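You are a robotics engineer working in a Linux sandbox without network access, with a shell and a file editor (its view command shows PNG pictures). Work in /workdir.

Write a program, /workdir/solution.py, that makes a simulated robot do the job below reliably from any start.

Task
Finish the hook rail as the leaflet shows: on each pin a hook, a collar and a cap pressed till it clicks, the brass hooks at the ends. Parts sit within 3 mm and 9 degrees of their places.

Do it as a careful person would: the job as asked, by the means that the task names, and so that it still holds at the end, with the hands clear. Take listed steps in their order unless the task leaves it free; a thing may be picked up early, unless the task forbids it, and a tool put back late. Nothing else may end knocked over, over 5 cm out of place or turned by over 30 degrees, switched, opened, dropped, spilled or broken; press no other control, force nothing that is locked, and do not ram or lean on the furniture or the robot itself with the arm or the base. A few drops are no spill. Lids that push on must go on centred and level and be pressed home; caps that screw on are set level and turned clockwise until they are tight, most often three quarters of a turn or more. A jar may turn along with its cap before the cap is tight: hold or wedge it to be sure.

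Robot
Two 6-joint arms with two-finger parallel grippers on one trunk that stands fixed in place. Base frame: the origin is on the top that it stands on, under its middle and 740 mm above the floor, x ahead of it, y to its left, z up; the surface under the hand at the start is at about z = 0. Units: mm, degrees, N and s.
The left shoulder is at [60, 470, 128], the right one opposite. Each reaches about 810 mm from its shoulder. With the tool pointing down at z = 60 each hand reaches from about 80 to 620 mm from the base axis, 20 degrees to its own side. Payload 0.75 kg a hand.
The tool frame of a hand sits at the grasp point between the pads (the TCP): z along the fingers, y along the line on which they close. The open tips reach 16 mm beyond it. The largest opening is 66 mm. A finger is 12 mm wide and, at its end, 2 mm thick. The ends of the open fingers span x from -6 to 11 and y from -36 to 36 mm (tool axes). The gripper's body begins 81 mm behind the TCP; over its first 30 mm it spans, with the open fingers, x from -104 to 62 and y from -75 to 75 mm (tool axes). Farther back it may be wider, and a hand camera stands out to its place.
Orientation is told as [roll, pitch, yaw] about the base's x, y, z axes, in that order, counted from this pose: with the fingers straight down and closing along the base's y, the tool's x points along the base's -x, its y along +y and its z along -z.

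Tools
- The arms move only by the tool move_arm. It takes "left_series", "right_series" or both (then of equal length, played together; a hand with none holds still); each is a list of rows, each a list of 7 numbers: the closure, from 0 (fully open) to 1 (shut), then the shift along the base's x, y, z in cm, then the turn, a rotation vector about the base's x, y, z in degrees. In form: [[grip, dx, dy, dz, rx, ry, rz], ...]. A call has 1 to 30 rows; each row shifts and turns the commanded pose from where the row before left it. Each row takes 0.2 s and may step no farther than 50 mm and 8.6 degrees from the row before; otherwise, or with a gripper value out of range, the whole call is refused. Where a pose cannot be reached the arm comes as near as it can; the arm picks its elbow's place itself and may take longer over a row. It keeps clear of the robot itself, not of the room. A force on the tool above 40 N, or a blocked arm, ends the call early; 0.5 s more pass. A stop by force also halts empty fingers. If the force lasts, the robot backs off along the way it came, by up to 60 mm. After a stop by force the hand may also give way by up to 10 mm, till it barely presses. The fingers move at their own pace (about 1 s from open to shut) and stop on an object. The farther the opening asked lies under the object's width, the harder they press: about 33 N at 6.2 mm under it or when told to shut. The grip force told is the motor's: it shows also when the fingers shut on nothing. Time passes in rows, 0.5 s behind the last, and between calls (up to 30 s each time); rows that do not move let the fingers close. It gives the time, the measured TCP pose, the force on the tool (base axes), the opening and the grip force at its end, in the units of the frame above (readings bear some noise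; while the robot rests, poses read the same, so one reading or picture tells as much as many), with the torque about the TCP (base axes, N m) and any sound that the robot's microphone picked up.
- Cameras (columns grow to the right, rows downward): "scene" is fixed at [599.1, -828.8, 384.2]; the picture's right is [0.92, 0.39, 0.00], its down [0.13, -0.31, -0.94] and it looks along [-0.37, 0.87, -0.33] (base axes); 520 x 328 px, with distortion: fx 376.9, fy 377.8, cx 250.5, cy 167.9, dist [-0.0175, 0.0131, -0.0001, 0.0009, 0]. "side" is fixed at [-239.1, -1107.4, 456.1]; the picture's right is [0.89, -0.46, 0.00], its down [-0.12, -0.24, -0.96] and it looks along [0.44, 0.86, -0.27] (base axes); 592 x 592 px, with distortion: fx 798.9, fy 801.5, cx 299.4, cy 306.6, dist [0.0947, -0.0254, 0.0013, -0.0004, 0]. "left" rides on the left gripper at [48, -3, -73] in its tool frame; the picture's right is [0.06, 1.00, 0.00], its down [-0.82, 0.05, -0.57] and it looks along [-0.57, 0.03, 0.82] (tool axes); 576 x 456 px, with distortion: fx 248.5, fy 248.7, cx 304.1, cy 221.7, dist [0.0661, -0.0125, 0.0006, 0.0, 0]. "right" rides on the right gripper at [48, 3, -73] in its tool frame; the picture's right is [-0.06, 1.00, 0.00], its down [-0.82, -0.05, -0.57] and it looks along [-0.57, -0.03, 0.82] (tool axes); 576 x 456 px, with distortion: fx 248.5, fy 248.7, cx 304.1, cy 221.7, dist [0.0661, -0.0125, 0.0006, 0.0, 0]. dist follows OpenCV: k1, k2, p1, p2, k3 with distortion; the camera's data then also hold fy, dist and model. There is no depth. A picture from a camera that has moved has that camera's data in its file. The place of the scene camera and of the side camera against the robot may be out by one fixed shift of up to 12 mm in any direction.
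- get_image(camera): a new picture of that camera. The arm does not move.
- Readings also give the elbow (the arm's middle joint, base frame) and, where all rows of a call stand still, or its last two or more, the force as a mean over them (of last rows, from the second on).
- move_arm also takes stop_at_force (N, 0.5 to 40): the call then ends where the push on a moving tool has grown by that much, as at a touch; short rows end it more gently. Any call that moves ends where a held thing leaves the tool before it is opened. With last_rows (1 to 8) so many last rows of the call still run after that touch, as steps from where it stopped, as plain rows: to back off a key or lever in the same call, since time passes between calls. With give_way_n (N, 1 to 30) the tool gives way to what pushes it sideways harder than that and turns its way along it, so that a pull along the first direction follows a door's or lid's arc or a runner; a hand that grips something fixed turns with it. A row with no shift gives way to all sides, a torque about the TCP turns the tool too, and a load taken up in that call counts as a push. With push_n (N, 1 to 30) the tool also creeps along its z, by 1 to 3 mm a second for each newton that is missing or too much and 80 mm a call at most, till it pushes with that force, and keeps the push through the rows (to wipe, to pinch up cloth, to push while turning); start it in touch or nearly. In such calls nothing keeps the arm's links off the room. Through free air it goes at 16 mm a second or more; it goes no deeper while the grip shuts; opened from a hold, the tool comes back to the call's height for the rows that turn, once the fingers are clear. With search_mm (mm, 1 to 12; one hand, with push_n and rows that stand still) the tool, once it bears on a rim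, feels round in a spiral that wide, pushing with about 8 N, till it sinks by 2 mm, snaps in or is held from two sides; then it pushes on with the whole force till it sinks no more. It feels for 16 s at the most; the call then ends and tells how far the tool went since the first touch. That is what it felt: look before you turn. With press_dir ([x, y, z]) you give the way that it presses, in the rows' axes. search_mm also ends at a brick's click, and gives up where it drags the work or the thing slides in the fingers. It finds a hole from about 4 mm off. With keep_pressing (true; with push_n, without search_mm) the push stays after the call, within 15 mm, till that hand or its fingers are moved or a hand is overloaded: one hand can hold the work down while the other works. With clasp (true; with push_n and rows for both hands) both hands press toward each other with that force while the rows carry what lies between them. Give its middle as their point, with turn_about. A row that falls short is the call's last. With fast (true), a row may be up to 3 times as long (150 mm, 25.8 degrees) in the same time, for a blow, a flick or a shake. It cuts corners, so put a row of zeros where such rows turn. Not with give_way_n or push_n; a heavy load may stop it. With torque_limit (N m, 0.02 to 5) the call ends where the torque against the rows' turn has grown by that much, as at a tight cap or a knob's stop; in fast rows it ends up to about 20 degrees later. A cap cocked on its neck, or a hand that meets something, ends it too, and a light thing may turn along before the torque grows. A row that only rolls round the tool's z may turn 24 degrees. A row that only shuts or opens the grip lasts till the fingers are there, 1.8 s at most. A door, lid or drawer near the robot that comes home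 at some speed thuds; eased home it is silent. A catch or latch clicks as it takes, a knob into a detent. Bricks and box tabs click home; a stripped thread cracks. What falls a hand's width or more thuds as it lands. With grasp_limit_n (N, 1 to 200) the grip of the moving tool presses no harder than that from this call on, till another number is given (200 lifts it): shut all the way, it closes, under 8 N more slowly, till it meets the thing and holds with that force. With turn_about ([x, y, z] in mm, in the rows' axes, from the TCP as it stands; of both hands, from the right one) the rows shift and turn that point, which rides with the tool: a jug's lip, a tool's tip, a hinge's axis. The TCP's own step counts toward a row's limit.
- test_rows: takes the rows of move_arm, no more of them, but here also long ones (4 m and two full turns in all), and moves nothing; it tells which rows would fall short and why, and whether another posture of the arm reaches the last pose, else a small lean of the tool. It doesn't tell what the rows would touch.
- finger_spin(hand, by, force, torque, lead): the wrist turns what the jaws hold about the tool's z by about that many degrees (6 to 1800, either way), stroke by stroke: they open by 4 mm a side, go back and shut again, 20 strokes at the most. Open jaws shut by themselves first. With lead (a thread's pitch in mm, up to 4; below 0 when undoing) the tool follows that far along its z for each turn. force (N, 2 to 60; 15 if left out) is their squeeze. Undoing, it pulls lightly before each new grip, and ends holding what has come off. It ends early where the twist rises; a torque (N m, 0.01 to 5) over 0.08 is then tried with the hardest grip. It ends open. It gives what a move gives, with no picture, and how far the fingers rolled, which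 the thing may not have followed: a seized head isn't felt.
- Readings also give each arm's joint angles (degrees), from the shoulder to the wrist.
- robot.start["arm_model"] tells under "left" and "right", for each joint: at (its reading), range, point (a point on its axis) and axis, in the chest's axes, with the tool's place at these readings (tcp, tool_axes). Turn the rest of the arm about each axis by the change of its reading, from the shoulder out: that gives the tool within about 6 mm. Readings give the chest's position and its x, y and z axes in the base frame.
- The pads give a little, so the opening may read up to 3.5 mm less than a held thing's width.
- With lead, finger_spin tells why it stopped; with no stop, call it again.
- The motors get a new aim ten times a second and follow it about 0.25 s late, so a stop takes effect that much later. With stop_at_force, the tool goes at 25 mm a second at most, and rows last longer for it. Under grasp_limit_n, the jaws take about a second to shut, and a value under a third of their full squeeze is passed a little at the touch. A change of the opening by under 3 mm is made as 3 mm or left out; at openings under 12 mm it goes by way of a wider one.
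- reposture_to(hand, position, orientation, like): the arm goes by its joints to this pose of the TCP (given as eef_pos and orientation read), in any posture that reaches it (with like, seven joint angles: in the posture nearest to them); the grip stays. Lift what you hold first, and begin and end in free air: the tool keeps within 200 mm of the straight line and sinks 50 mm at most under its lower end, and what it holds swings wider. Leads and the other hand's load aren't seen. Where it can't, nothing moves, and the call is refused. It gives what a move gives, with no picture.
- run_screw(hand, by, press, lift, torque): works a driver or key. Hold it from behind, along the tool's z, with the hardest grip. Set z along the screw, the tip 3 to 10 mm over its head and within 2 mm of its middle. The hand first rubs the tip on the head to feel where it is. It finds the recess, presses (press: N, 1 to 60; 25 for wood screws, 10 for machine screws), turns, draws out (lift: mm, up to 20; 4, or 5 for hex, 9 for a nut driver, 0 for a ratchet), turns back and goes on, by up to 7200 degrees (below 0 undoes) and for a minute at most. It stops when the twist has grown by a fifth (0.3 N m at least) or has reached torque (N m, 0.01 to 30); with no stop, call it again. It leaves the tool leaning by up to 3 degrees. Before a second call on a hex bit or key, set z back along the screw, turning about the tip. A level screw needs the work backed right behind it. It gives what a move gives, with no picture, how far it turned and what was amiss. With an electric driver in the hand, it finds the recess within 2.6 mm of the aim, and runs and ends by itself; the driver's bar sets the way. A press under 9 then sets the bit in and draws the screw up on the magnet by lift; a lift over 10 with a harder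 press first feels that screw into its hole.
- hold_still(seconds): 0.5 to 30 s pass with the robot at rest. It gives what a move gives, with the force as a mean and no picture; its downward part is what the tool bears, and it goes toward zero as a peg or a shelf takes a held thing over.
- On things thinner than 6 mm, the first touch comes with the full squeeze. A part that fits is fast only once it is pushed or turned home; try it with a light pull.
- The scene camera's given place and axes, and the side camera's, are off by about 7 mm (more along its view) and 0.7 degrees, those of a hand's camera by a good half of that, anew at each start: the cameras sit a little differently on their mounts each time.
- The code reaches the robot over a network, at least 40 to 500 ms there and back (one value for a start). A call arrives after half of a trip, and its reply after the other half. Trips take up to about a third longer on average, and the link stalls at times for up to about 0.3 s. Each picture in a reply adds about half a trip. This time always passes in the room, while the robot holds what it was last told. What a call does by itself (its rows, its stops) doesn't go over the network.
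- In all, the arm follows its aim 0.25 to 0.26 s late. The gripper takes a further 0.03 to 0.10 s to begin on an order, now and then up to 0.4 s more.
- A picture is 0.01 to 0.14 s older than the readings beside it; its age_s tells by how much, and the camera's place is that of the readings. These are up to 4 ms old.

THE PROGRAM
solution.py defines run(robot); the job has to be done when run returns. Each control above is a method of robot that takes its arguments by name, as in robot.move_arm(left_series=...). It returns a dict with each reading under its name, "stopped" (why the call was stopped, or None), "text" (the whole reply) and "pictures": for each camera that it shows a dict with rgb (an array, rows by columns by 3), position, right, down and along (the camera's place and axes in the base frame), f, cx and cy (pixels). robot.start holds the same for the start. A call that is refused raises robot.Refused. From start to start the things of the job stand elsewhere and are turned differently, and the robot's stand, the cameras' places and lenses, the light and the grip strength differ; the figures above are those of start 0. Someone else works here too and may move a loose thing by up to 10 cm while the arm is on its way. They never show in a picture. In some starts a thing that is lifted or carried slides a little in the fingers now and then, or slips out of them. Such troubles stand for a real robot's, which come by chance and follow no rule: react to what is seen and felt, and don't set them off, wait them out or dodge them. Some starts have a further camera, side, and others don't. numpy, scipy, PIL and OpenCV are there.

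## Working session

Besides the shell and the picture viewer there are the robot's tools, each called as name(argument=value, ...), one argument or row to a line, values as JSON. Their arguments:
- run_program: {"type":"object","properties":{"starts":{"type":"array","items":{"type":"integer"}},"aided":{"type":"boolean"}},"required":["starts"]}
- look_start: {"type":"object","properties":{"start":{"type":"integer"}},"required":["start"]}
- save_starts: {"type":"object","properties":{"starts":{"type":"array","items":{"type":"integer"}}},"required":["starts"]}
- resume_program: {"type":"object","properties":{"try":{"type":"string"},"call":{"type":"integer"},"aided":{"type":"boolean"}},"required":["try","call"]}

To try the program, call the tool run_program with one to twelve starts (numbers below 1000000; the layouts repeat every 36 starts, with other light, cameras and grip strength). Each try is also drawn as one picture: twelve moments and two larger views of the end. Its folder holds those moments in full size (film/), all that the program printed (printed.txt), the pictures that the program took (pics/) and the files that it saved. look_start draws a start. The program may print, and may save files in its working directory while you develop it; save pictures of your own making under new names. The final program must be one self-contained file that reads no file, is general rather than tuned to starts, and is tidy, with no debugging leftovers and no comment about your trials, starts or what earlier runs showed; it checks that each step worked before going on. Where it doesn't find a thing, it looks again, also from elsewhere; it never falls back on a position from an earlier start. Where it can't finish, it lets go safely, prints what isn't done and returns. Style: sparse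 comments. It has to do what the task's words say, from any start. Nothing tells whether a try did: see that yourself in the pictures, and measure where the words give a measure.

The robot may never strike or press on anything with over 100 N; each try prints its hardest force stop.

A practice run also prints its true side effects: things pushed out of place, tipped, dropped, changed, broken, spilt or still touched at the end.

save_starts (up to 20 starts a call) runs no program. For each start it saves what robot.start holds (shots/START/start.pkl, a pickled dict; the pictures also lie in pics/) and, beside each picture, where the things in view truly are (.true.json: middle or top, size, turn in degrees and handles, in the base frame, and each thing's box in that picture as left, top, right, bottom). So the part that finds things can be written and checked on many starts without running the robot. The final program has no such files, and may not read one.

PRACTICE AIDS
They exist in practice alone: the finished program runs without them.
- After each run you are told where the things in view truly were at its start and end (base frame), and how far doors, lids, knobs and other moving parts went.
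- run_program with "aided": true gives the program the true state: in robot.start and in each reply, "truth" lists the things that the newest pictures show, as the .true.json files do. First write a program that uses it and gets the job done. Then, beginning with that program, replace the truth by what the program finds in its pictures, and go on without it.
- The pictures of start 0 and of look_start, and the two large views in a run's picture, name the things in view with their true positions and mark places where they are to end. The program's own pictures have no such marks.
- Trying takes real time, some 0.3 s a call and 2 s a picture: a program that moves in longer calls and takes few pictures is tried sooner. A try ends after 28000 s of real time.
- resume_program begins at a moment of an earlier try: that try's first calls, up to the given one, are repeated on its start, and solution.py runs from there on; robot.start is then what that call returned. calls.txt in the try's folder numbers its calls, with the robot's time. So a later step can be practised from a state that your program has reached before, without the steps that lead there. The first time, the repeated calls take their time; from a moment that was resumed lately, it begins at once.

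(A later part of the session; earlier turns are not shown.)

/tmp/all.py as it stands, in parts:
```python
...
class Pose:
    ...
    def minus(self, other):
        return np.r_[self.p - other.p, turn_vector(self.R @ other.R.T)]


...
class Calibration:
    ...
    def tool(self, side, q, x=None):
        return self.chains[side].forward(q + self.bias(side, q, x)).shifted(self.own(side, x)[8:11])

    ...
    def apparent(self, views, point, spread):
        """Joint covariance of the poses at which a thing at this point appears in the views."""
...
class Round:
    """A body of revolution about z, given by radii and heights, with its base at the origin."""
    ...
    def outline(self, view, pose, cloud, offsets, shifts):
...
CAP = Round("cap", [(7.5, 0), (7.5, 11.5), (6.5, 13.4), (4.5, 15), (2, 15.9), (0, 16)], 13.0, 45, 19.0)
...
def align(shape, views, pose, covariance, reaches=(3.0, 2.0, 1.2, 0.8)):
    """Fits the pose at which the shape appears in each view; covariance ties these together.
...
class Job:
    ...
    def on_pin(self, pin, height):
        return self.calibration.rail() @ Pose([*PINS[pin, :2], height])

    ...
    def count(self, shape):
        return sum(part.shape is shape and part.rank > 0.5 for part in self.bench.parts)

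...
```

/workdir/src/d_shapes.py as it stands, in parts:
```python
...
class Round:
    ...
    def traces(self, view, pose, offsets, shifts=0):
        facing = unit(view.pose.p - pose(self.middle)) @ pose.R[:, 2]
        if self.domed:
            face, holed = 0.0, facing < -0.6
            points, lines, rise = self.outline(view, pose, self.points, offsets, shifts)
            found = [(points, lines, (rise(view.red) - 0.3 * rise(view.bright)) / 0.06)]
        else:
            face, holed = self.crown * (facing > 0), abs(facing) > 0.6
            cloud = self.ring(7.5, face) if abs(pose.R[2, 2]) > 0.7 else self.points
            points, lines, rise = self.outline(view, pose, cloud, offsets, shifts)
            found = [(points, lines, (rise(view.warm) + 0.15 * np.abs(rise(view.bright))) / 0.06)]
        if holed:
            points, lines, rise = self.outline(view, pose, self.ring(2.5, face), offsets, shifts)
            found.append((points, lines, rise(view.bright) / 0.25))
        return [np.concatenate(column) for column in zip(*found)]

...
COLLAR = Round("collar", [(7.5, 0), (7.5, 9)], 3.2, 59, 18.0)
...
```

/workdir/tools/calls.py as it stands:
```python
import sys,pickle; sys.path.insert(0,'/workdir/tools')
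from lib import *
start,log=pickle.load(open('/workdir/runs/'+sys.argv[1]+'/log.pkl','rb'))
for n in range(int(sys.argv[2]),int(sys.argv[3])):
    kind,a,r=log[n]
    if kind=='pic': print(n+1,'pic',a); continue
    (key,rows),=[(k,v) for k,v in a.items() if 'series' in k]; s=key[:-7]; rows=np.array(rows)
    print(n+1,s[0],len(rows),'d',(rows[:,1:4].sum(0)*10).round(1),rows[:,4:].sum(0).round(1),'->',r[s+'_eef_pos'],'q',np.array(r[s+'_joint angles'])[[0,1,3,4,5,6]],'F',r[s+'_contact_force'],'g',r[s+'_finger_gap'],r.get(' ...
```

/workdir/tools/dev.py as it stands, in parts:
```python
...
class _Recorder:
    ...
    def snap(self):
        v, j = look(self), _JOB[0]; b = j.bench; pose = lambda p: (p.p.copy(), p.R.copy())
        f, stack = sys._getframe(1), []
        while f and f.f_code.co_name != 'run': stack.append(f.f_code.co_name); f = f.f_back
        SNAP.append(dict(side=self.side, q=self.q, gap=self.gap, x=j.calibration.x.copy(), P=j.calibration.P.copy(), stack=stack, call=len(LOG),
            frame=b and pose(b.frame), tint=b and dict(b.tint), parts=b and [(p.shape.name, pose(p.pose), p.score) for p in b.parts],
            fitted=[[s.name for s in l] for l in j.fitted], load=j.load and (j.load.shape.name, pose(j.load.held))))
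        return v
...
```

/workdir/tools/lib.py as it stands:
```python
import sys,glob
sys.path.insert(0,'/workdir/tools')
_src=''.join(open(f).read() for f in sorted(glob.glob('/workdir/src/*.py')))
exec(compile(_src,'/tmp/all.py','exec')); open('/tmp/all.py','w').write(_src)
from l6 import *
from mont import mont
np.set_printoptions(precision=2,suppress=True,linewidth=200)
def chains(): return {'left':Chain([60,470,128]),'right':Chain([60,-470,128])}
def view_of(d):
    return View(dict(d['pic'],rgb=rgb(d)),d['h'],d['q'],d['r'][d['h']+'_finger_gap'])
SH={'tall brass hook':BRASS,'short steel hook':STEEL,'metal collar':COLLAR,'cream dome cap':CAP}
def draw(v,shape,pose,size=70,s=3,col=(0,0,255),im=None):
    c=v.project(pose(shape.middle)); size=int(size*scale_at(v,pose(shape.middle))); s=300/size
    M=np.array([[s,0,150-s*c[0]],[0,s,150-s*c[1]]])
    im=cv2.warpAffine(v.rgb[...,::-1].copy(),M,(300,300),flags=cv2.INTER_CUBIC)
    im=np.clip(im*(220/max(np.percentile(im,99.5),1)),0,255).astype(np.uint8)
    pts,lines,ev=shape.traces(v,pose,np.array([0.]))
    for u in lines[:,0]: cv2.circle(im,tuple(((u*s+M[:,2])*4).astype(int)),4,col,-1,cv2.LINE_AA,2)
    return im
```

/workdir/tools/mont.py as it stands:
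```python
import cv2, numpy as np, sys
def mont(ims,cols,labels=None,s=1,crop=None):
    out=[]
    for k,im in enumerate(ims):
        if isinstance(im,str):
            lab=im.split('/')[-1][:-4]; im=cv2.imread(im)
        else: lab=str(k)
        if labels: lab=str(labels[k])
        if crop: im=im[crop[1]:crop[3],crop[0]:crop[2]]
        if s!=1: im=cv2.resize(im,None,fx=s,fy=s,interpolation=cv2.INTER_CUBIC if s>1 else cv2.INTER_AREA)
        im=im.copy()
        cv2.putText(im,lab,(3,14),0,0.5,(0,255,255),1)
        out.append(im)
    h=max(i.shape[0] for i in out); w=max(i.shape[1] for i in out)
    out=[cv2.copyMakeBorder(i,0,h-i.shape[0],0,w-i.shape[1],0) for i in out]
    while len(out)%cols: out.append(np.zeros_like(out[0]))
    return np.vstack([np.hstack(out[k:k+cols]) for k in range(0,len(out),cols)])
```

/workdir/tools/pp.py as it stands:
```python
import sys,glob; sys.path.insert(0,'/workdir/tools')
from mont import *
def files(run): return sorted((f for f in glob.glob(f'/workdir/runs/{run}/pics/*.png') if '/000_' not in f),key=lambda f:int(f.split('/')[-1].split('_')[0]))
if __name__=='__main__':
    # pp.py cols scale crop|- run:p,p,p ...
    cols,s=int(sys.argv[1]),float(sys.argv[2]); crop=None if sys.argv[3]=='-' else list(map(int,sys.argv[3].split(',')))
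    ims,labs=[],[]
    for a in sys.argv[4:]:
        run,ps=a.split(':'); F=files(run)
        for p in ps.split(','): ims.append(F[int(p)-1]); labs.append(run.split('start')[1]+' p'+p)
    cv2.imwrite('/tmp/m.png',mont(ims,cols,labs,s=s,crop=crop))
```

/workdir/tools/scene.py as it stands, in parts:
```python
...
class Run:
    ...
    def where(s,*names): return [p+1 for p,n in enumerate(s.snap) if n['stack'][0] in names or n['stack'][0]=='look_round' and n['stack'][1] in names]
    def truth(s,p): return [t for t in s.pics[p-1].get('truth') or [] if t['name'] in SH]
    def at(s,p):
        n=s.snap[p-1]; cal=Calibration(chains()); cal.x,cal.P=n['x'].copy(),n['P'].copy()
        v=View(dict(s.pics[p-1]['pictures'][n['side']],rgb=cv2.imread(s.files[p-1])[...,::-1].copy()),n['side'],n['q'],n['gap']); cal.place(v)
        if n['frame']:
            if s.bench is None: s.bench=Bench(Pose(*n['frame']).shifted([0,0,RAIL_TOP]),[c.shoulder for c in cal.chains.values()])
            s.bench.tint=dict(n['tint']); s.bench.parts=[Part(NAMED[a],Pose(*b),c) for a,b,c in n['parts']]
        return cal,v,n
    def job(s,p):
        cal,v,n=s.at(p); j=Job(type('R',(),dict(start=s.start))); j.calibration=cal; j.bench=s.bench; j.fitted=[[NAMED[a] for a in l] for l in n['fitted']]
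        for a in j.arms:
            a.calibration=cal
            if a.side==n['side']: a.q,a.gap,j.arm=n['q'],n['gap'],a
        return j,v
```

View /tmp/m.png

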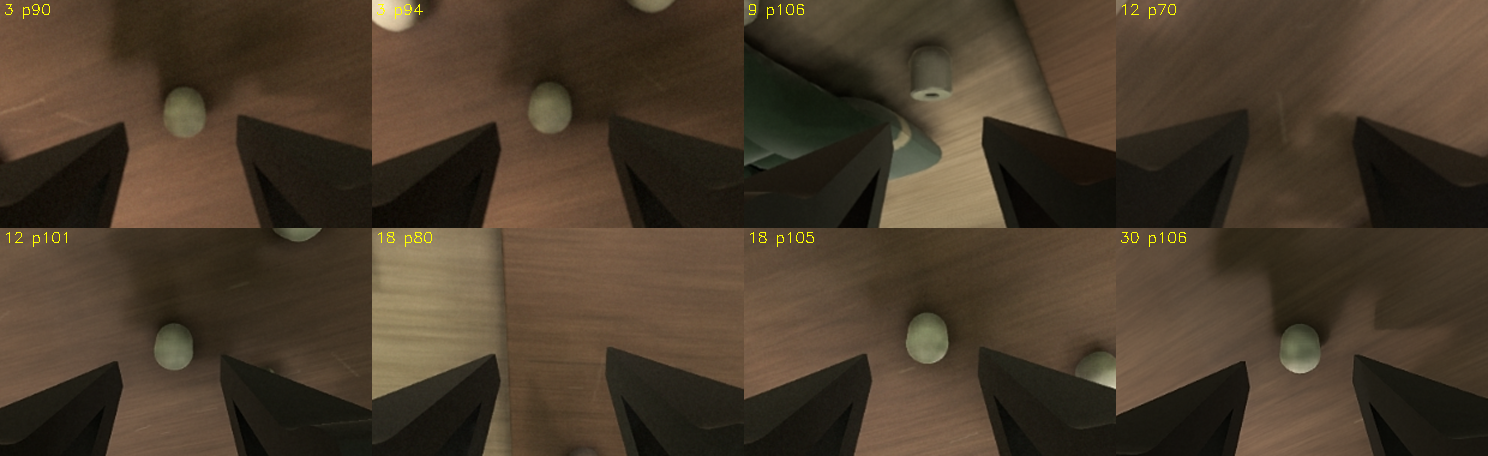

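```bash
cd /workdir; grep -m3 'inspect\|hover' runs/012_start6/trace.txt | cut -c1-120; sed -n '/===== steel hook 2/,/===== steel hook 1/p' runs/012_start6/trace.txt | grep -v '  pin' | cut -c1-140 | head -24; python tools/pp.py 2 1.3 - 012_start6:60,61; cat /tmp/sn1.txt /tmp/sn2.txt
```

```text
186 c66 p30 inspect left 1 <brass 0.56 303,343,46 t0 |-6,3,-1 t0>
201 c69 p31 hover <brass 0.76 303,342,46 t0 |-5,3,0 t0> [0.57 0.97] [0.39 -0.50 0.52 0.00 -0.01 0.01]
242 c94 p34 inspect left 1 <brass 0.93 302,412,46 t0 |-6,3,-1 t0>
429 c178 p47 ===== steel hook 2
470 c193 p54 inspect left 1 <steel 0.51 555,303,4 t91 |-13,9,-1 t90>
474 c195 p55 inspect left 2 <steel 0.66 551,304,-5 t101 |-16,10,-11 t90>
474 c195 p55 TROUBLE there is no room to grasp a steel hook
489 c198 p56 inspect left 1 <steel 0.65 478,443,36 t0 |-6,3,-1 t0>
489 c198 p56 grasp True <w11 o36 pt[3.2 0.0 13.0] lean0 c0.2>
496 c200 p57 hover <steel 0.76 478,442,36 t0 |-6,3,-1 t0> [0.63 0.89] [-0.23 -0.15 -0.05 -0.01 -0.00 -0.00]
501 c203 p57 shut [-0.27 0.12 -0.92] 10.00 10.70
511 c207 p58 weigh [0.80] 0.92 [-0.36 -0.12 -0.22 0.89 -0.07 -0.32]
511 c207 p58 sight 3 [360.5 64.0 0.56]
514 c209 p58 over [0.36 -0.42 23.5]
515 c210 p58 entered True [-0.71 0.59 17.4]
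523 c213 p58 seated True [-0.87 -0.65 3.2]
527 c217 p59 sight 4 [360.2 64.1 0.38]
527 c217 p59 ===== steel hook 1
```

View /tmp/m.png

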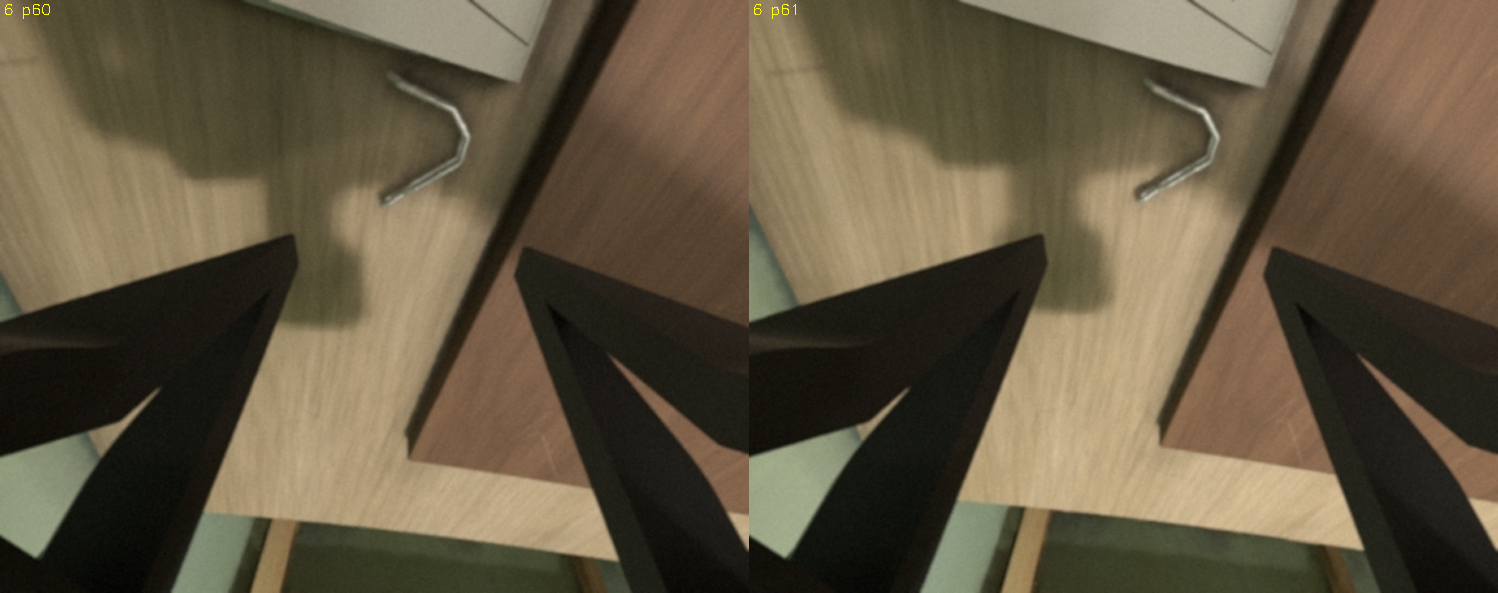

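```bash
cd /workdir; for s in 30 6 12 18; do echo "-- $s"; grep -B3 -A1 'TROUBLE the fingers\|TROUBLE the arm\|TROUBLE the part has' runs/012_start$s/trace.txt | grep -v '^--\|  pin\|sight'| cut -c1-140; done
```

```text
-- 30
511 c190 p47 inspect left 1 <steel 0.61 534,286,19 t0 |0,-5,-1 t0>
511 c190 p47 grasp False <w2 o18 pt[6.0 0.0 10.0] lean53 c2.4>
524 c193 p48 hover <steel 0.50 534,287,20 t0 |0,-3,0 t2> [0.61 0.43] [0.91 1.2 1.1 0.00 0.00 -0.00]
540 c200 p48 TROUBLE the fingers did not get down to the part
547 c203 p49 inspect left 1 <steel 0.49 536,286,18 t0 |2,-3,-1 t0>
554 c205 p50 inspect left 2 <steel 0.46 534,286,19 t0 |1,-3,0 t0>
554 c205 p50 grasp False <w2 o18 pt[6.0 0.0 10.0] lean53 c2.5>
572 c207 p51 hover <steel 0.42 535,287,20 t0 |0,-3,1 t0> [0.48 0.49 0.34] [0.43 0.74 0.68 0.00 0.01 0.00]
588 c214 p51 TROUBLE the fingers did not get down to the part
595 c217 p52 inspect left 1 <steel 0.48 536,286,18 t2 |2,-4,-1 t0>
602 c219 p53 inspect left 2 <steel 0.51 535,286,19 t0 |0,-3,0 t0>
602 c219 p53 grasp False <w2 o18 pt[6.0 0.0 10.0] lean53 c2.2>
619 c221 p54 hover <steel 0.44 535,287,20 t0 |1,-3,1 t1> [0.49 0.62 0.31] [0.67 0.80 0.71 0.00 0.01 0.00]
635 c228 p54 TROUBLE the fingers did not get down to the part
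642 c231 p55 inspect left 1 <steel 0.50 538,285,18 t0 |2,-4,-1 t0>
-- 6
1060 c394 p107 hover <colla 0.80 249,-11,23 t0 |-3,3,0 t180> [0.78 0.83] [-0.19 -0.23 0.64 -0.01 -0.01 0.02]
1073 c402 p107 shut [0.98 -2.3 1.7] 13.00 15.00
1081 c405 p108 weigh [0.74] 0.86 [2.6 0.21 0.37 -0.13 -1.8 -0.12]
1081 c405 p108 TROUBLE the part has slid in the fingers
1086 c408 p109 weigh [0.77] 0.89 [-0.26 -0.03 -0.48 -0.15 -2.1 0.44]
1198 c459 p118 inspect left 1 <colla 0.78 252,-10,22 t0 |-3,2,0 t0>
1198 c459 p118 grasp True <w15 o36 pt[3.2 0.0 13.0] lean0 c0.1>
1202 c461 p119 hover <colla 0.81 251,-10,23 t0 |-3,2,0 t0> [0.79 0.83] [-0.42 -0.05 0.54 -0.00 -0.01 0.04]
1213 c468 p119 TROUBLE the fingers did not get down to the part
1224 c472 p120 inspect right 1 <colla 0.74 434,-381,7 t90 |0,5,1 t90>
1546 c568 p144 inspect left 1 <cap 0.75 253,-12,26 t0 |-2,2,0 t0>
1546 c568 p144 grasp True <w15 o36 pt[3.2 0.0 13.0] lean0 c0.0>
1551 c570 p145 hover <cap 0.73 253,-12,26 t0 |-2,2,0 t0> [0.77 0.71] [-0.20 -0.25 0.33 -0.01 0.01 0.04]
1561 c577 p145 TROUBLE the fingers did not get down to the part
1571 c581 p146 inspect right 1 <cap 0.55 357,-288,26 t0 |0,3,0 t0>
-- 12
1270 c559 p113 inspect right 1 <cap 0.14 535,-150,8 t0>
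1274 c561 p114 inspect right 2 <colla 0.15 546,-159,7 t88>
1295 c564 p115 inspect right 3 <colla 0.10 552,-162,7 t88>
1332 c569 p115 TROUBLE the arm did not get to its place
1337 c572 p116 inspect right 1 <cap 0.10 635,-157,7 t89>
-- 18
243 c83 p34 hover <brass 0.85 309,408,45 t1 |1,-1,-1 t0> [0.74 0.98] [1.7 0.37 0.34 -0.01 -0.03 0.02]
249 c86 p34 shut [-0.16 -0.25 -0.72] 10.10 10.70
255 c89 p35 weigh [0.96] 1.08 [0.49 -0.14 -2.2 -0.24 1.7 -0.39]
255 c89 p35 TROUBLE the part has slid in the fingers
260 c92 p36 weigh [0.97] 1.09 [0.23 -0.05 -0.51 -0.01 -0.75 -0.02]
```

```bash
cd /workdir; python tools/calls.py 012_start30 193 200; echo; python tools/calls.py 012_start6 461 468; echo; python tools/calls.py 012_start6 570 577; echo; python tools/calls.py 012_start12 564 570; sed -n '/c231 p55/,/=====/p' runs/012_start30/trace.txt | grep -v '  pin\|sight' | cut -c1-130;  sed -n '/c505 p103/,/c590/p' runs/012_start12/trace.txt | grep  'inspect\|===\|TROU' | cut -c1-100 | head -24
```

```text
194 l 5 d [ -0.9   0.9 -16.2] [0.1 0.1 0.1] -> [533.5, 302.4, 58.3] q [ 37.9  40.9  77.  -53.4  81.9  69.8] F [-2.1, 3.7, 11.3] g 16.4  
195 l 9 d [-0.4  0.4 -7.8] [ 0.7  0.9 -0. ] -> [535.7, 303.3, 57.9] q [ 37.8  41.3  76.5 -53.8  82.   69.5] F [-2.0, 2.9, 16.6] g 16.1  
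196 l 6 d [ 0.4 -0.3 -0.6] [-0.7 -0.7 -0.1] -> [536.4, 304.0, 57.8] q [ 37.8  40.9  77.7 -54.8  81.   70.7] F [-1.5, 2.9, 17.6] g 16.1  
197 l 6 d [ 0.4 -0.6 -0.7] [-0.   0.1 -0.2] -> [538.3, 304.6, 57.6] q [ 37.5  41.1  77.1 -54.4  81.   70.4] F [4.6, 1.6, 17.2] g 15.8  
198 l 7 d [-0.9 -0.2 -1.8] [ 0.1  0.2 -0.1] -> [538.3, 304.8, 57.5] q [ 37.6  41.   77.4 -54.7  80.8  70.2] F [6.0, -1.0, 16.6] g 16.1  
199 l 6 d [-0.6 -0.7 -0.6] [ 0.1  0.  -0. ] -> [537.1, 304.4, 57.8] q [ 37.7  41.   77.4 -54.6  81.1  70.3] F [-2.5, 6.6, 16.0] g 16.1  
200 l 6 d [-0.2 -0.6 -0.8] [-0.   0.  -0.1] -> [536.7, 303.9, 57.6] q [ 37.8  41.   77.5 -54.6  81.1  70.3] F [-1.2, 4.9, 19.7] g 15.5  

462 l 5 d [ -1.6  -0.2 -15.6] [0.2 0.1 2.5] -> [254.7, -16.8, 45.4] q [67.1 37.7 68.6  2.9 72.2 25.1] F [-3.2, 7.7, -2.6] g 35.8  
463 l 5 d [-0.1 -1.1 -5.7] [-0.   0.3  0.2] -> [254.5, -19.3, 39.8] q [67.2 38.7 67.9  3.2 72.  25.2] F [-3.5, 8.7, -3.1] g 35.8  
464 l 4 d [ 0.2 -0.8  1.9] [ 0.1  0.  -0. ] -> [255.0, -20.7, 43.4] q [67.2 38.7 67.2  3.2 72.6 25.2] F [-3.3, 9.7, -2.3] g 35.8  
465 l 5 d [ 0.1 -0.3 -0.1] [ 0.3  0.1 -0. ] -> [254.1, -20.7, 41.2] q [67.2 39.2 66.7  3.4 73.3 25.2] F [-3.6, 5.1, -2.2] g 35.8  
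466 l 4 d [ 0.4 -0.3  0.9] [ 0.2  0.  -0.1] -> [255.2, -21.2, 43.7] q [67.2 39.4 65.9  3.2 74.  25.2] F [-3.2, 6.8, -1.3] g 35.8  
467 l 5 d [ 0.1 -0.3 -0.4] [ 0.4  0.2 -0. ] -> [255.7, -23.7, 45.0] q [67.2 40.  64.5  3.3 75.  25.2] F [-4.0, 10.6, -1.7] g 35.8  
468 l 4 d [0.1 0.5 0.3] [-1.7 -1.  -0. ] -> [254.3, -23.4, 42.4] q [67.4 38.6 67.5  3.1 71.6 25.3] F [1.3, -2.8, -0.6] g 35.8  

571 l 5 d [  0.9  -0.1 -17.5] [0.3 0.1 2.6] -> [256.5, -21.2, 47.2] q [67.2 38.6 66.7  2.8 73.  24.5] F [0.8, -2.6, -1.4] g 35.6  
572 l 5 d [-0.4 -0.4 -5.3] [0.6 0.5 0.1] -> [255.3, -20.8, 42.1] q [67.2 39.1 66.7  3.1 73.1 24.5] F [-3.5, 7.7, -2.0] g 35.6  
573 l 4 d [-0.1  0.3 -0.7] [ 0.2  0.1 -0.1] -> [254.4, -20.5, 40.5] q [67.2 39.4 66.5  3.4 73.5 24.5] F [-1.0, 2.3, -1.2] g 35.6  
574 l 4 d [ 0.5 -0.5  1. ] [ 0. -0.  0.] -> [254.9, -21.3, 41.9] q [67.2 39.4 66.2  3.4 73.7 24.5] F [-4.9, 8.8, -3.8] g 35.6  
575 l 4 d [ 0.2  0.2 -0. ] [ 0.2  0.1 -0. ] -> [255.6, -22.4, 45.5] q [67.1 39.7 65.   3.3 74.7 24.5] F [-4.3, 10.9, -1.9] g 35.6  
576 l 5 d [ 0.  -0.4  0.1] [ 0.6  0.2 -0.1] -> [255.6, -21.9, 43.2] q [67.1 40.4 64.1  3.2 75.7 24.5] F [-2.7, 6.9, -2.1] g 35.6  
577 l 4 d [ 0.2 -0.6  0.9] [0.3 0.2 0. ] -> [255.5, -22.2, 43.9] q [67.1 40.7 63.4  3.2 76.6 24.5] F [-3.9, 8.5, -3.4] g 35.6  

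565 r 22 d [-191.5  -17.4  116.5] [ 13.9  -5.  -62.8] -> [339.2, -160.3, 179.3] q [ 51.4   6.1  92.4  -7.5  73.5 -45.3] F [7.4, 9.2, 1.7] g 65.6  
566 r 22 d [-2.1 -5.8  7.9] [  61.6    5.  -141.5] -> [335.7, -168.2, 188.9] q [ 54.5  -5.1 108.  -17.7  53.7 117.2] F [6.3, 7.7, 1.9] g 65.6  
567 r 22 d [295.9  -0.6 -32.8] [ 20.8   6.3 -35.8] -> [629.3, -166.8, 161.0] q [ 28.9  39.5  49.2  -3.5  58.5 127.5] F [2.4, 2.2, 4.7] g 66.0  
568 r 4 d [ 0.6 -0.6 -2.9] [-0.3  0.1  0.1] -> [630.9, -167.9, 153.7] q [ 28.9  40.5  48.5  -3.8  59.1 126.9] F [-9.9, -5.1, -3.8] g 65.6  
569 r 4 d [-0.1  0.3 -2.2] [ 0.1  0.2 -0.2] -> [630.2, -168.5, 150.7] q [ 28.8  40.6  48.7  -3.6  59.1 127.2] F [2.6, 2.6, 2.2] g 65.6  
570 r 4 d [-0.8 -1.2  1.2] [-0.2  0.3 -0.1] -> [631.3, -169.3, 150.0] q [ 28.8  40.6  48.9  -3.8  58.8 127.2] F [5.8, 3.9, 1.3] g 65.6  
642 c231 p55 inspect left 1 <steel 0.50 538,285,18 t0 |2,-4,-1 t0>
652 c234 p56 inspect left 2 <steel 0.44 537,285,19 t0 |1,-4,0 t0>
652 c234 p56 grasp False <w2 o18 pt[3.2 0.0 13.5] lean53 c3.1>
668 c236 p57 hover <steel 0.39 537,285,20 t0 |1,-3,0 t0> [0.48 0.42 0.34] [0.17 0.71 0.49 0.00 0.01 0.00]
675 c239 p57 shut [-0.40 -0.20 0.07] 1.60 2.20
683 c242 p58 weigh [0.80] 0.92 [0.32 0.34 0.84 -1.0 0.06 -0.47]
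691 c245 p58 put [0.57 -0.46 1.0] <steel 1.00 260,5,26 t83>
707 c251 p59 inspect right 1 <steel 0.75 259,3,23 t91 |4,-5,-1 t90>
714 c253 p60 inspect right 2 <steel 0.70 258,3,22 t89 |3,-5,-1 t90>
714 c253 p60 grasp False <w43 o59 pt[0.50 0.0 13.5] lean25 c1.8>
731 c255 p61 hover <steel 0.68 258,4,23 t89 |3,-5,-1 t90> [0.77 0.76 0.76] [-0.12 0.80 -0.36 0.01 0.01 0.00]
739 c259 p61 shut [0.05 0.22 -0.09] 43.10 43.00
749 c262 p62 weigh [0.37] 0.49 [-1.5 -0.12 0.01 -0.26 -0.77 0.29]
755 c264 p62 put [-0.33 -0.86 -0.02] <steel 1.00 253,7,42 t9>
766 c269 p63 inspect right 1 <steel 0.74 250,5,36 t1 |-2,-1,-1 t0>
766 c269 p63 grasp True <w11 o36 pt[3.2 0.0 13.0] lean0 c0.3>
777 c272 p64 hover <steel 0.80 250,5,37 t1 |-2,0,-1 t0> [0.74 0.87] [0.13 0.37 0.06 0.00 0.00 0.01]
792 c280 p64 shut [0.22 0.86 -0.32] 9.90 10.70
799 c283 p65 weigh [0.92] 1.04 [0.19 0.30 0.07 -0.26 -0.83 0.49]
803 c285 p65 over [-0.20 -0.33 22.4]
805 c286 p65 entered True [-0.61 -0.71 17.1]
810 c288 p65 seated True [-0.39 -0.40 1.6]
815 c292 p66 ===== collar 0
1144 c505 p103 TROUBLE the part is not where it was
1150 c508 p104 inspect right 1 <cap 0.64 335,-306,26 t0 |-5,1,0 t0>
1157 c510 p105 inspect right 2 <cap 0.64 337,-306,27 t0 |-4,1,1 t0>
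1210 c530 p108 inspect left 1 <cap 0.84 254,9,26 t0 |-1,1,0 t0>
1252 c554 p111 ===== cap 3
1270 c559 p113 inspect right 1 <cap 0.14 535,-150,8 t0>
1274 c561 p114 inspect right 2 <colla 0.15 546,-159,7 t88>
1295 c564 p115 inspect right 3 <colla 0.10 552,-162,7 t88>
1332 c569 p115 TROUBLE the arm did not get to its place
1337 c572 p116 inspect right 1 <cap 0.10 635,-157,7 t89>
1343 c574 p117 inspect right 2 <cap 0.07 633,-155,7 t0>
1357 c577 p118 inspect right 3 <cap 0.05 633,-155,7 t0>
1389 c582 p119 inspect right 1 <colla 0.32 547,-150,7 t89>
1393 c584 p120 inspect right 2 <cap 0.28 549,-148,7 t90>
1415 c588 p121 inspect right 3 <cap 0.19 549,-148,7 t90>
1437 c590 p122 inspect right 1 <cap -0.00 268,-461,8 t0>
```

```bash
cd /workdir; sleep 420; cat /tmp/sn1.txt /tmp/sn2.txt; python tools/pp.py 3 0.9 - 012_start30:47,48,57 012_start19:57,58 012_start12:113
```

```text
The hook rail is finished.
3 129
Not done: cap on pin 2
9 137
The hook rail is finished.
12 138
The hook rail is finished.
22 114
```

View /tmp/m.png

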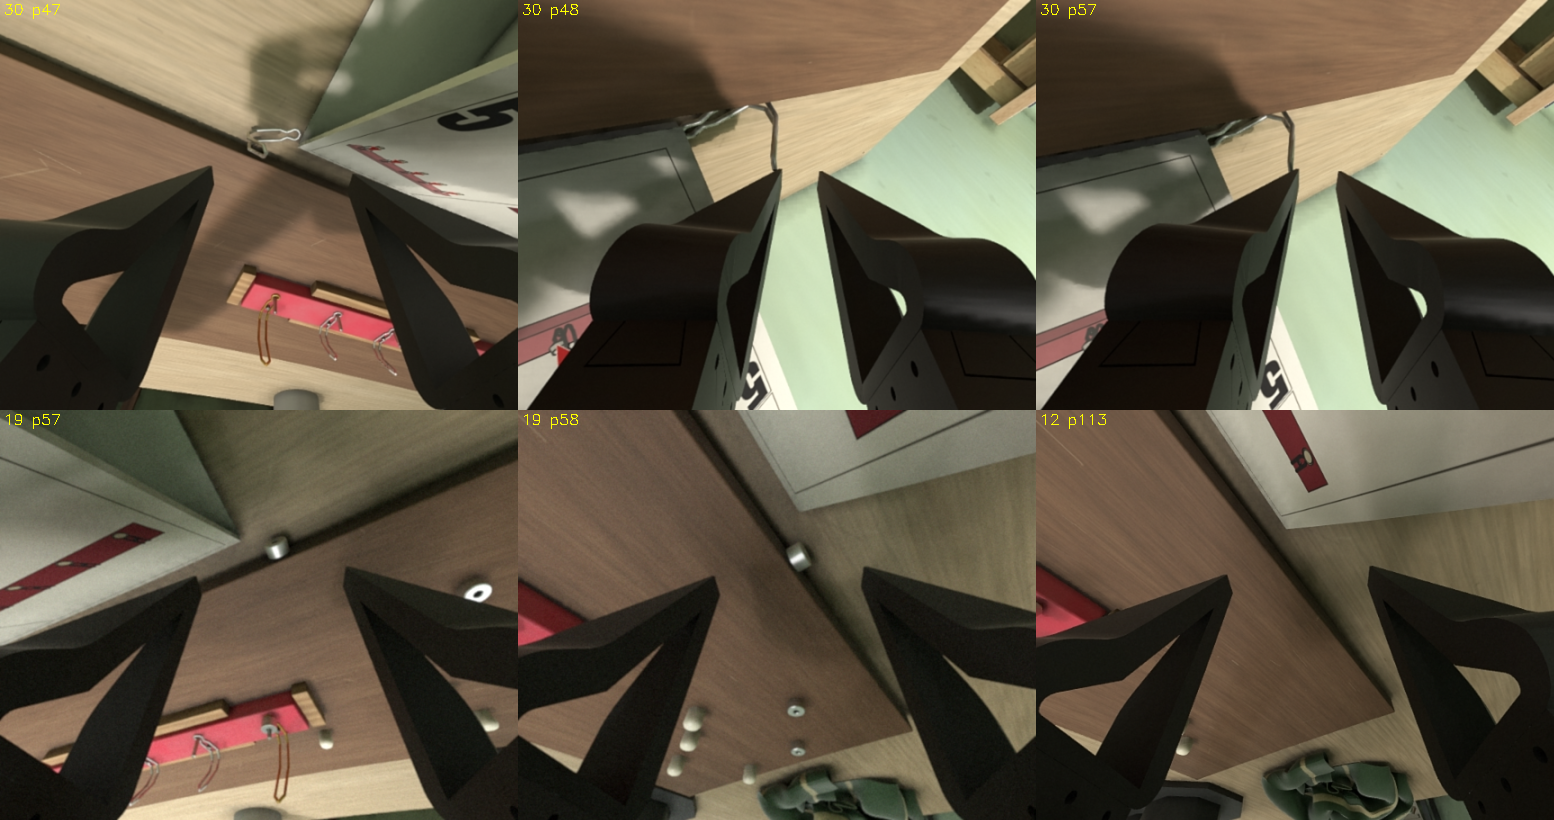

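```bash
cd /workdir; sleep 500; cat /tmp/sn1.txt /tmp/sn2.txt | grep -v 'rail is\|Not done' | tr '\n' ';'; cat > /tmp/w1.py <<'E'
import sys; sys.path.insert(0,'/workdir/tools')
from scene import *
import os,lib
orig=Round.traces
def variant(f):
    def traces(self,view,pose,offsets,shifts=0):
        if not self.domed: return orig(self,view,pose,offsets,shifts)
        points,lines,rise=self.outline(view,pose,self.points,offsets,shifts)
        return points,lines,f(rise)
    return traces
V={'old':lambda r:(r(v.red)-0.3*r(v.bright))/0.06,
   'abs':lambda r:(r(v.red)+0.15*np.abs(r(v.bright)))/0.06,
   'max':lambda r:(r(v.red)+np.maximum(-0.3*r(v.bright),0.1*r(v.bright)))/0.06,
   'red':lambda r:(r(v.red)+np.maximum(-0.3*r(v.bright),0))/0.05}
res={k:[] for k in V}; tags=[]
for d in sorted(glob.glob('/workdir/runs/012_*/snap.pkl')):
    R=Run(d.split('/')[-2])
    for p in R.where('mount','put_down'):
        if R.snap[p-1]['load'][0]!='cap': continue
        cal,v,n=R.at(p); v.pose=v.mount; held=Pose(*n['load'][1]); tags.append((R.name[9:],p,n['stack'][0][0]))
        for k,f in V.items():
            Round.traces=variant(f)
            poses,sh,_=align(CAP,[v],held,np.diag(np.r_[1.2,0.6,0.7,0.02,0.03,0.03]**2))
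            res[k].append([sh[0],*poses[0].minus(held)[:3]])
for k,r in res.items():
    r=np.array(r); print(k,len(r),'share min/10%/med',np.percentile(r[:,0],[0,10,50]),'mean',r[:,1:].mean(0),'sd',r[:,1:].std(0),'max',np.abs(r[:,1:]).max(0),[tags[i] for i in np.argsort(r[:,0])[:3]])
E
OMP_NUM_THREADS=1 python /tmp/w1.py
```

```text
3 129;9 137;18 135;30 131;12 138;22 114;5 120;2 110;old 66 share min/10%/med [0.02 0.38 0.6 ] mean [ 0.16 -0.02 -0.11] sd [0.32 0.11 0.13] max [1.13 0.33 0.4 ] [('18', 116, 'p'), ('3', 108, 'p'), ('3', 115, 'p')]
abs 66 share min/10%/med [0.01 0.67 0.8 ] mean [ 0.22 -0.   -0.02] sd [0.33 0.12 0.12] max [1.18 0.42 0.39] [('18', 116, 'p'), ('9', 129, 'p'), ('30', 113, 'p')]
max 66 share min/10%/med [0.02 0.67 0.79] mean [ 0.21 -0.01 -0.03] sd [0.34 0.12 0.12] max [1.17 0.41 0.4 ] [('18', 116, 'p'), ('9', 129, 'p'), ('30', 113, 'p')]
red 66 share min/10%/med [0.09 0.63 0.77] mean [ 0.22  0.   -0.03] sd [0.36 0.14 0.13] max [1.17 0.68 0.4 ] [('18', 116, 'p'), ('30', 113, 'p'), ('9', 129, 'p')]
```

```bash
cd /workdir; python tools/pp.py 4 1.2 150,70,460,260 012_start18:116 012_start9:129 012_start30:113 012_start3:108; grep -A3 'p116 weigh' runs/012_start18/trace.txt | cut -c1-140;  grep -A2 'p129 weigh' runs/012_start9/trace.txt | cut -c1-140; grep -A2 'p113 weigh' runs/012_start30/trace.txt | cut -c1-140; echo; grep -h weigh runs/012_*/trace.txt | awk '{gsub(/[][]/,""); if ($7^2+$9^2>4.5 || $11^2>16) print}' | cut -c1-100
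```

```text
1310 c588 p116 weigh [0.02] 0.52 [-4.9 -0.10 -3.7 -0.08 -0.18 0.20]
1315 c590 p116 put [1.1 0.65 0.32] <cap 1.00 258,9,32 t15>
1331 c596 p117 inspect left 1 <cap 0.82 253,21,25 t89 |2,1,1 t88>
1337 c598 p118 inspect left 2 <cap 0.84 253,20,25 t89 |2,1,1 t88>
1466 c639 p129 weigh [0.64] 0.76 [-0.92 -0.23 -0.28 -0.06 0.12 -0.07]
1472 c642 p129 put [0.01 0.03 1.2] <cap 1.00 258,-14,28 t112>
1494 c649 p130 inspect left 1 <cap 0.91 263,-11,25 t89 |3,1,0 t88>
1486 c565 p113 weigh [0.43] 0.55 [0.11 -0.09 -0.03 0.15 1.0 -0.56]
1495 c568 p113 put [-0.06 -1.1 0.33] <cap 1.00 255,8,26 t4>
1510 c574 p114 inspect left 1 <cap 0.91 255,10,26 t0 |0,0,0 t0>

561 c218 p53 weigh 0.23 0.35 3.8 1.6 0.71 -0.91 -0.19 4.2
1635 c676 p137 weigh 0.50 0.66 0.98 0.10 -0.55 -0.14 9.6 0.16
255 c89 p35 weigh 0.96 1.08 0.49 -0.14 -2.2 -0.24 1.7 -0.39
1310 c588 p116 weigh 0.02 0.52 -4.9 -0.10 -3.7 -0.08 -0.18 0.20
2378 c611 p194 weigh 0.38 0.51 -1.4 -0.47 3.9 0.37 -3.3 0.01
461 c166 p46 weigh 0.42 0.59 -0.35 -0.78 -2.3 1.1 8.7 1.2
1142 c512 p110 weigh 0.70 0.86 0.95 0.02 -1.2 -0.04 6.4 -0.12
901 c370 p80 weigh 0.46 0.68 -2.6 -0.20 2.9 0.04 -11.1 -0.45
1221 c516 p111 weigh 0.45 0.58 -0.72 0.03 0.76 -0.16 -10.7 0.00
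1406 c592 p125 weigh 0.48 0.62 -0.41 -0.34 1.3 0.66 -13.4 0.33
1354 c520 p103 weigh 0.39 0.51 1.0 0.04 -0.52 -0.00 8.9 0.02
1081 c405 p108 weigh 0.74 0.86 2.6 0.21 0.37 -0.13 -1.8 -0.12
1946 c699 p176 weigh 0.45 0.60 0.80 0.12 -0.15 0.01 9.6 0.01
1275 c515 p100 weigh 0.61 0.73 1.6 0.08 -0.90 0.23 5.3 -0.12
848 c381 p81 weigh 0.54 0.70 -2.1 -0.16 2.3 0.13 -11.8 -0.76
```

View /tmp/m.png

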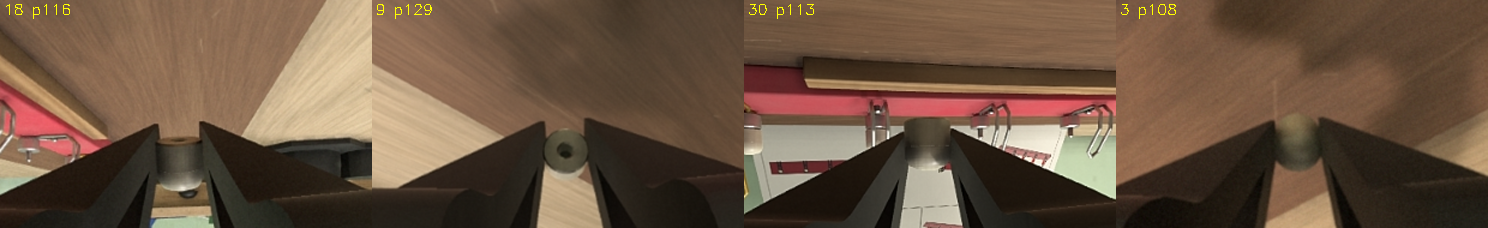

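```bash
cd /workdir; python - <<'E'
def sub(f,a,b,n=1):
    s=open(f).read(); assert s.count(a)==n,(f,a,s.count(a)); open(f,'w').write(s.replace(a,b))
sub('src/d_shapes.py',"""            found = [(points, lines, (rise(view.red) - 0.3 * rise(view.bright)) / 0.06)]
""","""            contrast = np.maximum(-0.3 * rise(view.bright), 0.1 * rise(view.bright))
            found = [(points, lines, (rise(view.red) + contrast) / 0.06)]
""")
E
cat > /tmp/w2.py <<'E'
import sys; sys.path.insert(0,'/workdir/tools')
from scene import *
from collections import defaultdict
D=defaultdict(list); H=defaultdict(list)
for d in sorted(glob.glob('/workdir/runs/012_*/snap.pkl')):
    R=Run(d.split('/')[-2])
    for p in R.where('confirm'):
        j,v=R.job(p); tool=j.arm.pose.p
        pin=int(np.argmin([np.linalg.norm((j.on_pin(k,0).p-tool)[:2]) for k in range(5)])); have=j.fitted[pin]
        for sh in (have[0],COLLAR,CAP):
            pose=j.on_pin(pin,sh.seat)
            spread=j.calibration.apparent([v],pose.p,np.r_[1.5,1.5,0.5,0.01,0.01,0.04])
            D[len(have),sh.name[-4:]].append((round(align(sh,[v],pose,spread)[1][0],2),R.name[9:],p))
    for p in R.where('pick'):
        cal,v,n=R.at(p); tool=cal.tool(v.side,v.q)([0,0,35])
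        part=min(R.bench.parts,key=lambda a:np.linalg.norm(a.middle-tool)) if R.bench.parts else None
        prev=[l for l in R.trace if ' p%d hover'%p in l]
        T=R.truth(p)
for k,v in sorted(D.items()): v.sort(); print(k,len(v),'low',[(float(a),b,c) for a,b,c in v[:3]],'med',v[len(v)//2][0],'high',[(float(a),b,c) for a,b,c in v[-3:]])
E
OMP_NUM_THREADS=1 python /tmp/w2.py; cat /tmp/sn1.txt /tmp/sn2.txt | grep -v 'rail is\|Not done' | tr '\n' ';'; grep -h 'press' runs/012_*/trace.txt | grep snap | awk '{print $5}' | sort | uniq -c
```

```text
(1, 'cap') 40 low [(0.16, '22', 26), (0.19, '18', 40), (0.19, '2', 38)] med 0.22 high [(0.29, '12', 34), (0.31, '2', 27), (0.31, '5', 27)]
(1, 'hook') 40 low [(0.31, '22', 41), (0.84, '12', 38), (0.84, '3', 54)] med 0.91 high [(0.98, '5', 27), (0.99, '12', 27), (0.99, '9', 27)]
(1, 'llar') 40 low [(0.1, '18', 51), (0.12, '12', 27), (0.13, '2', 27)] med 0.19 high [(0.3, '5', 56), (0.31, '2', 38), (0.31, '2', 50)]
(2, 'cap') 40 low [(0.48, '9', 77), (0.49, '22', 78), (0.5, '18', 95)] med 0.53 high [(0.57, '2', 79), (0.57, '5', 85), (0.58, '18', 67)]
(2, 'hook') 40 low [(0.21, '22', 63), (0.47, '30', 81), (0.48, '3', 62)] med 0.54 high [(0.78, '22', 53), (0.78, '22', 78), (0.78, '9', 50)]
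(2, 'llar') 40 low [(0.72, '12', 77), (0.75, '12', 84), (0.79, '12', 91)] med 0.87 high [(0.94, '30', 70), (0.95, '12', 61), (0.95, '18', 95)]
(3, 'cap') 40 low [(0.61, '22', 97), (0.67, '5', 107), (0.68, '12', 131)] med 0.78 high [(0.89, '30', 99), (0.91, '18', 99), (0.94, '9', 103)]
(3, 'hook') 40 low [(0.14, '22', 97), (0.35, '18', 125), (0.35, '22', 86)] med 0.42 high [(0.68, '9', 89), (0.69, '2', 110), (0.69, '5', 120)]
(3, 'llar') 40 low [(0.28, '3', 112), (0.3, '12', 111), (0.32, '22', 97)] med 0.4 high [(0.42, '5', 89), (0.43, '12', 95), (0.44, '30', 104)]
3 129;9 137;18 135;30 131;1 113;12 138;22 114;5 120;2 110;     19 13
      2 17
      1 25
     31 9
```

```bash
cd /workdir; for f in $(grep -l 'press 25.*snap\|press 17.*snap' runs/012_*/trace.txt); do echo $f; grep -B9 'press 25.*snap\|press 17.*snap' $f | grep -v '  pin\|!!\|sight\|shut' | cut -c1-100; done; grep -h 'seated' runs/012_*/trace.txt | tr -d '[]' | awk '{z=$8; k=(z<3.3)?"hook":(z<9)?"collar":"cap"; n[k]++; s[k]+=z; if(z>m[k])m[k]=z; if(!(k in l)||z<l[k])l[k]=z} END{for(k in n)print k,n[k],s[k]/n[k],l[k],m[k]}'
```

```text
runs/012_start12/trace.txt
1639 c678 p137 over [-0.29 0.27 22.7]
1644 c680 p137 entered True [0.86 -0.39 17.0]
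1647 c682 p137 seated True [0.26 -0.38 14.5]
1649 c683 p137 press 9 -1.71 [-0.30 1.4 -0.30] 
1651 c684 p137 press 13 -2.01 [3.5 -2.4 2.3] 
1652 c685 p137 press 17 -2.20 [5.7 -1.9 7.0] snap
runs/012_start3/trace.txt
1232 c522 p111 over [0.13 -0.48 24.3]
1234 c523 p111 entered True [-0.21 0.69 16.4]
1237 c525 p111 seated True [-0.18 0.48 14.0]
1239 c526 p111 press 9 -1.28 [5.6 -7.8 7.1] 
1241 c527 p111 press 13 -1.48 [3.7 -5.8 9.8] 
1242 c528 p111 press 17 -2.16 [1.5 -2.7 8.6] snap
runs/012_start6/trace.txt
1954 c704 p176 over [0.09 -0.53 23.0]
1956 c705 p176 entered True [-1.4 0.89 16.2]
1959 c707 p176 seated True [-0.79 0.90 13.5]
1960 c708 p176 press 9 -0.89 [-5.1 3.3 3.8] 
1962 c709 p176 press 13 -1.56 [-2.3 1.1 4.0] 
1964 c710 p176 press 17 -2.06 [1.0 -1.5 9.1] 
1965 c711 p176 press 21 -2.47 [-1.5 1.7 11.7] 
1967 c712 p176 press 25 -2.29 [-2.8 0.70 11.2] snap
cap 58 14.5121 12.7 15.9
hook 69 1.91319 -0.22 3.2
collar 48 4.01667 3.3 5.3
```

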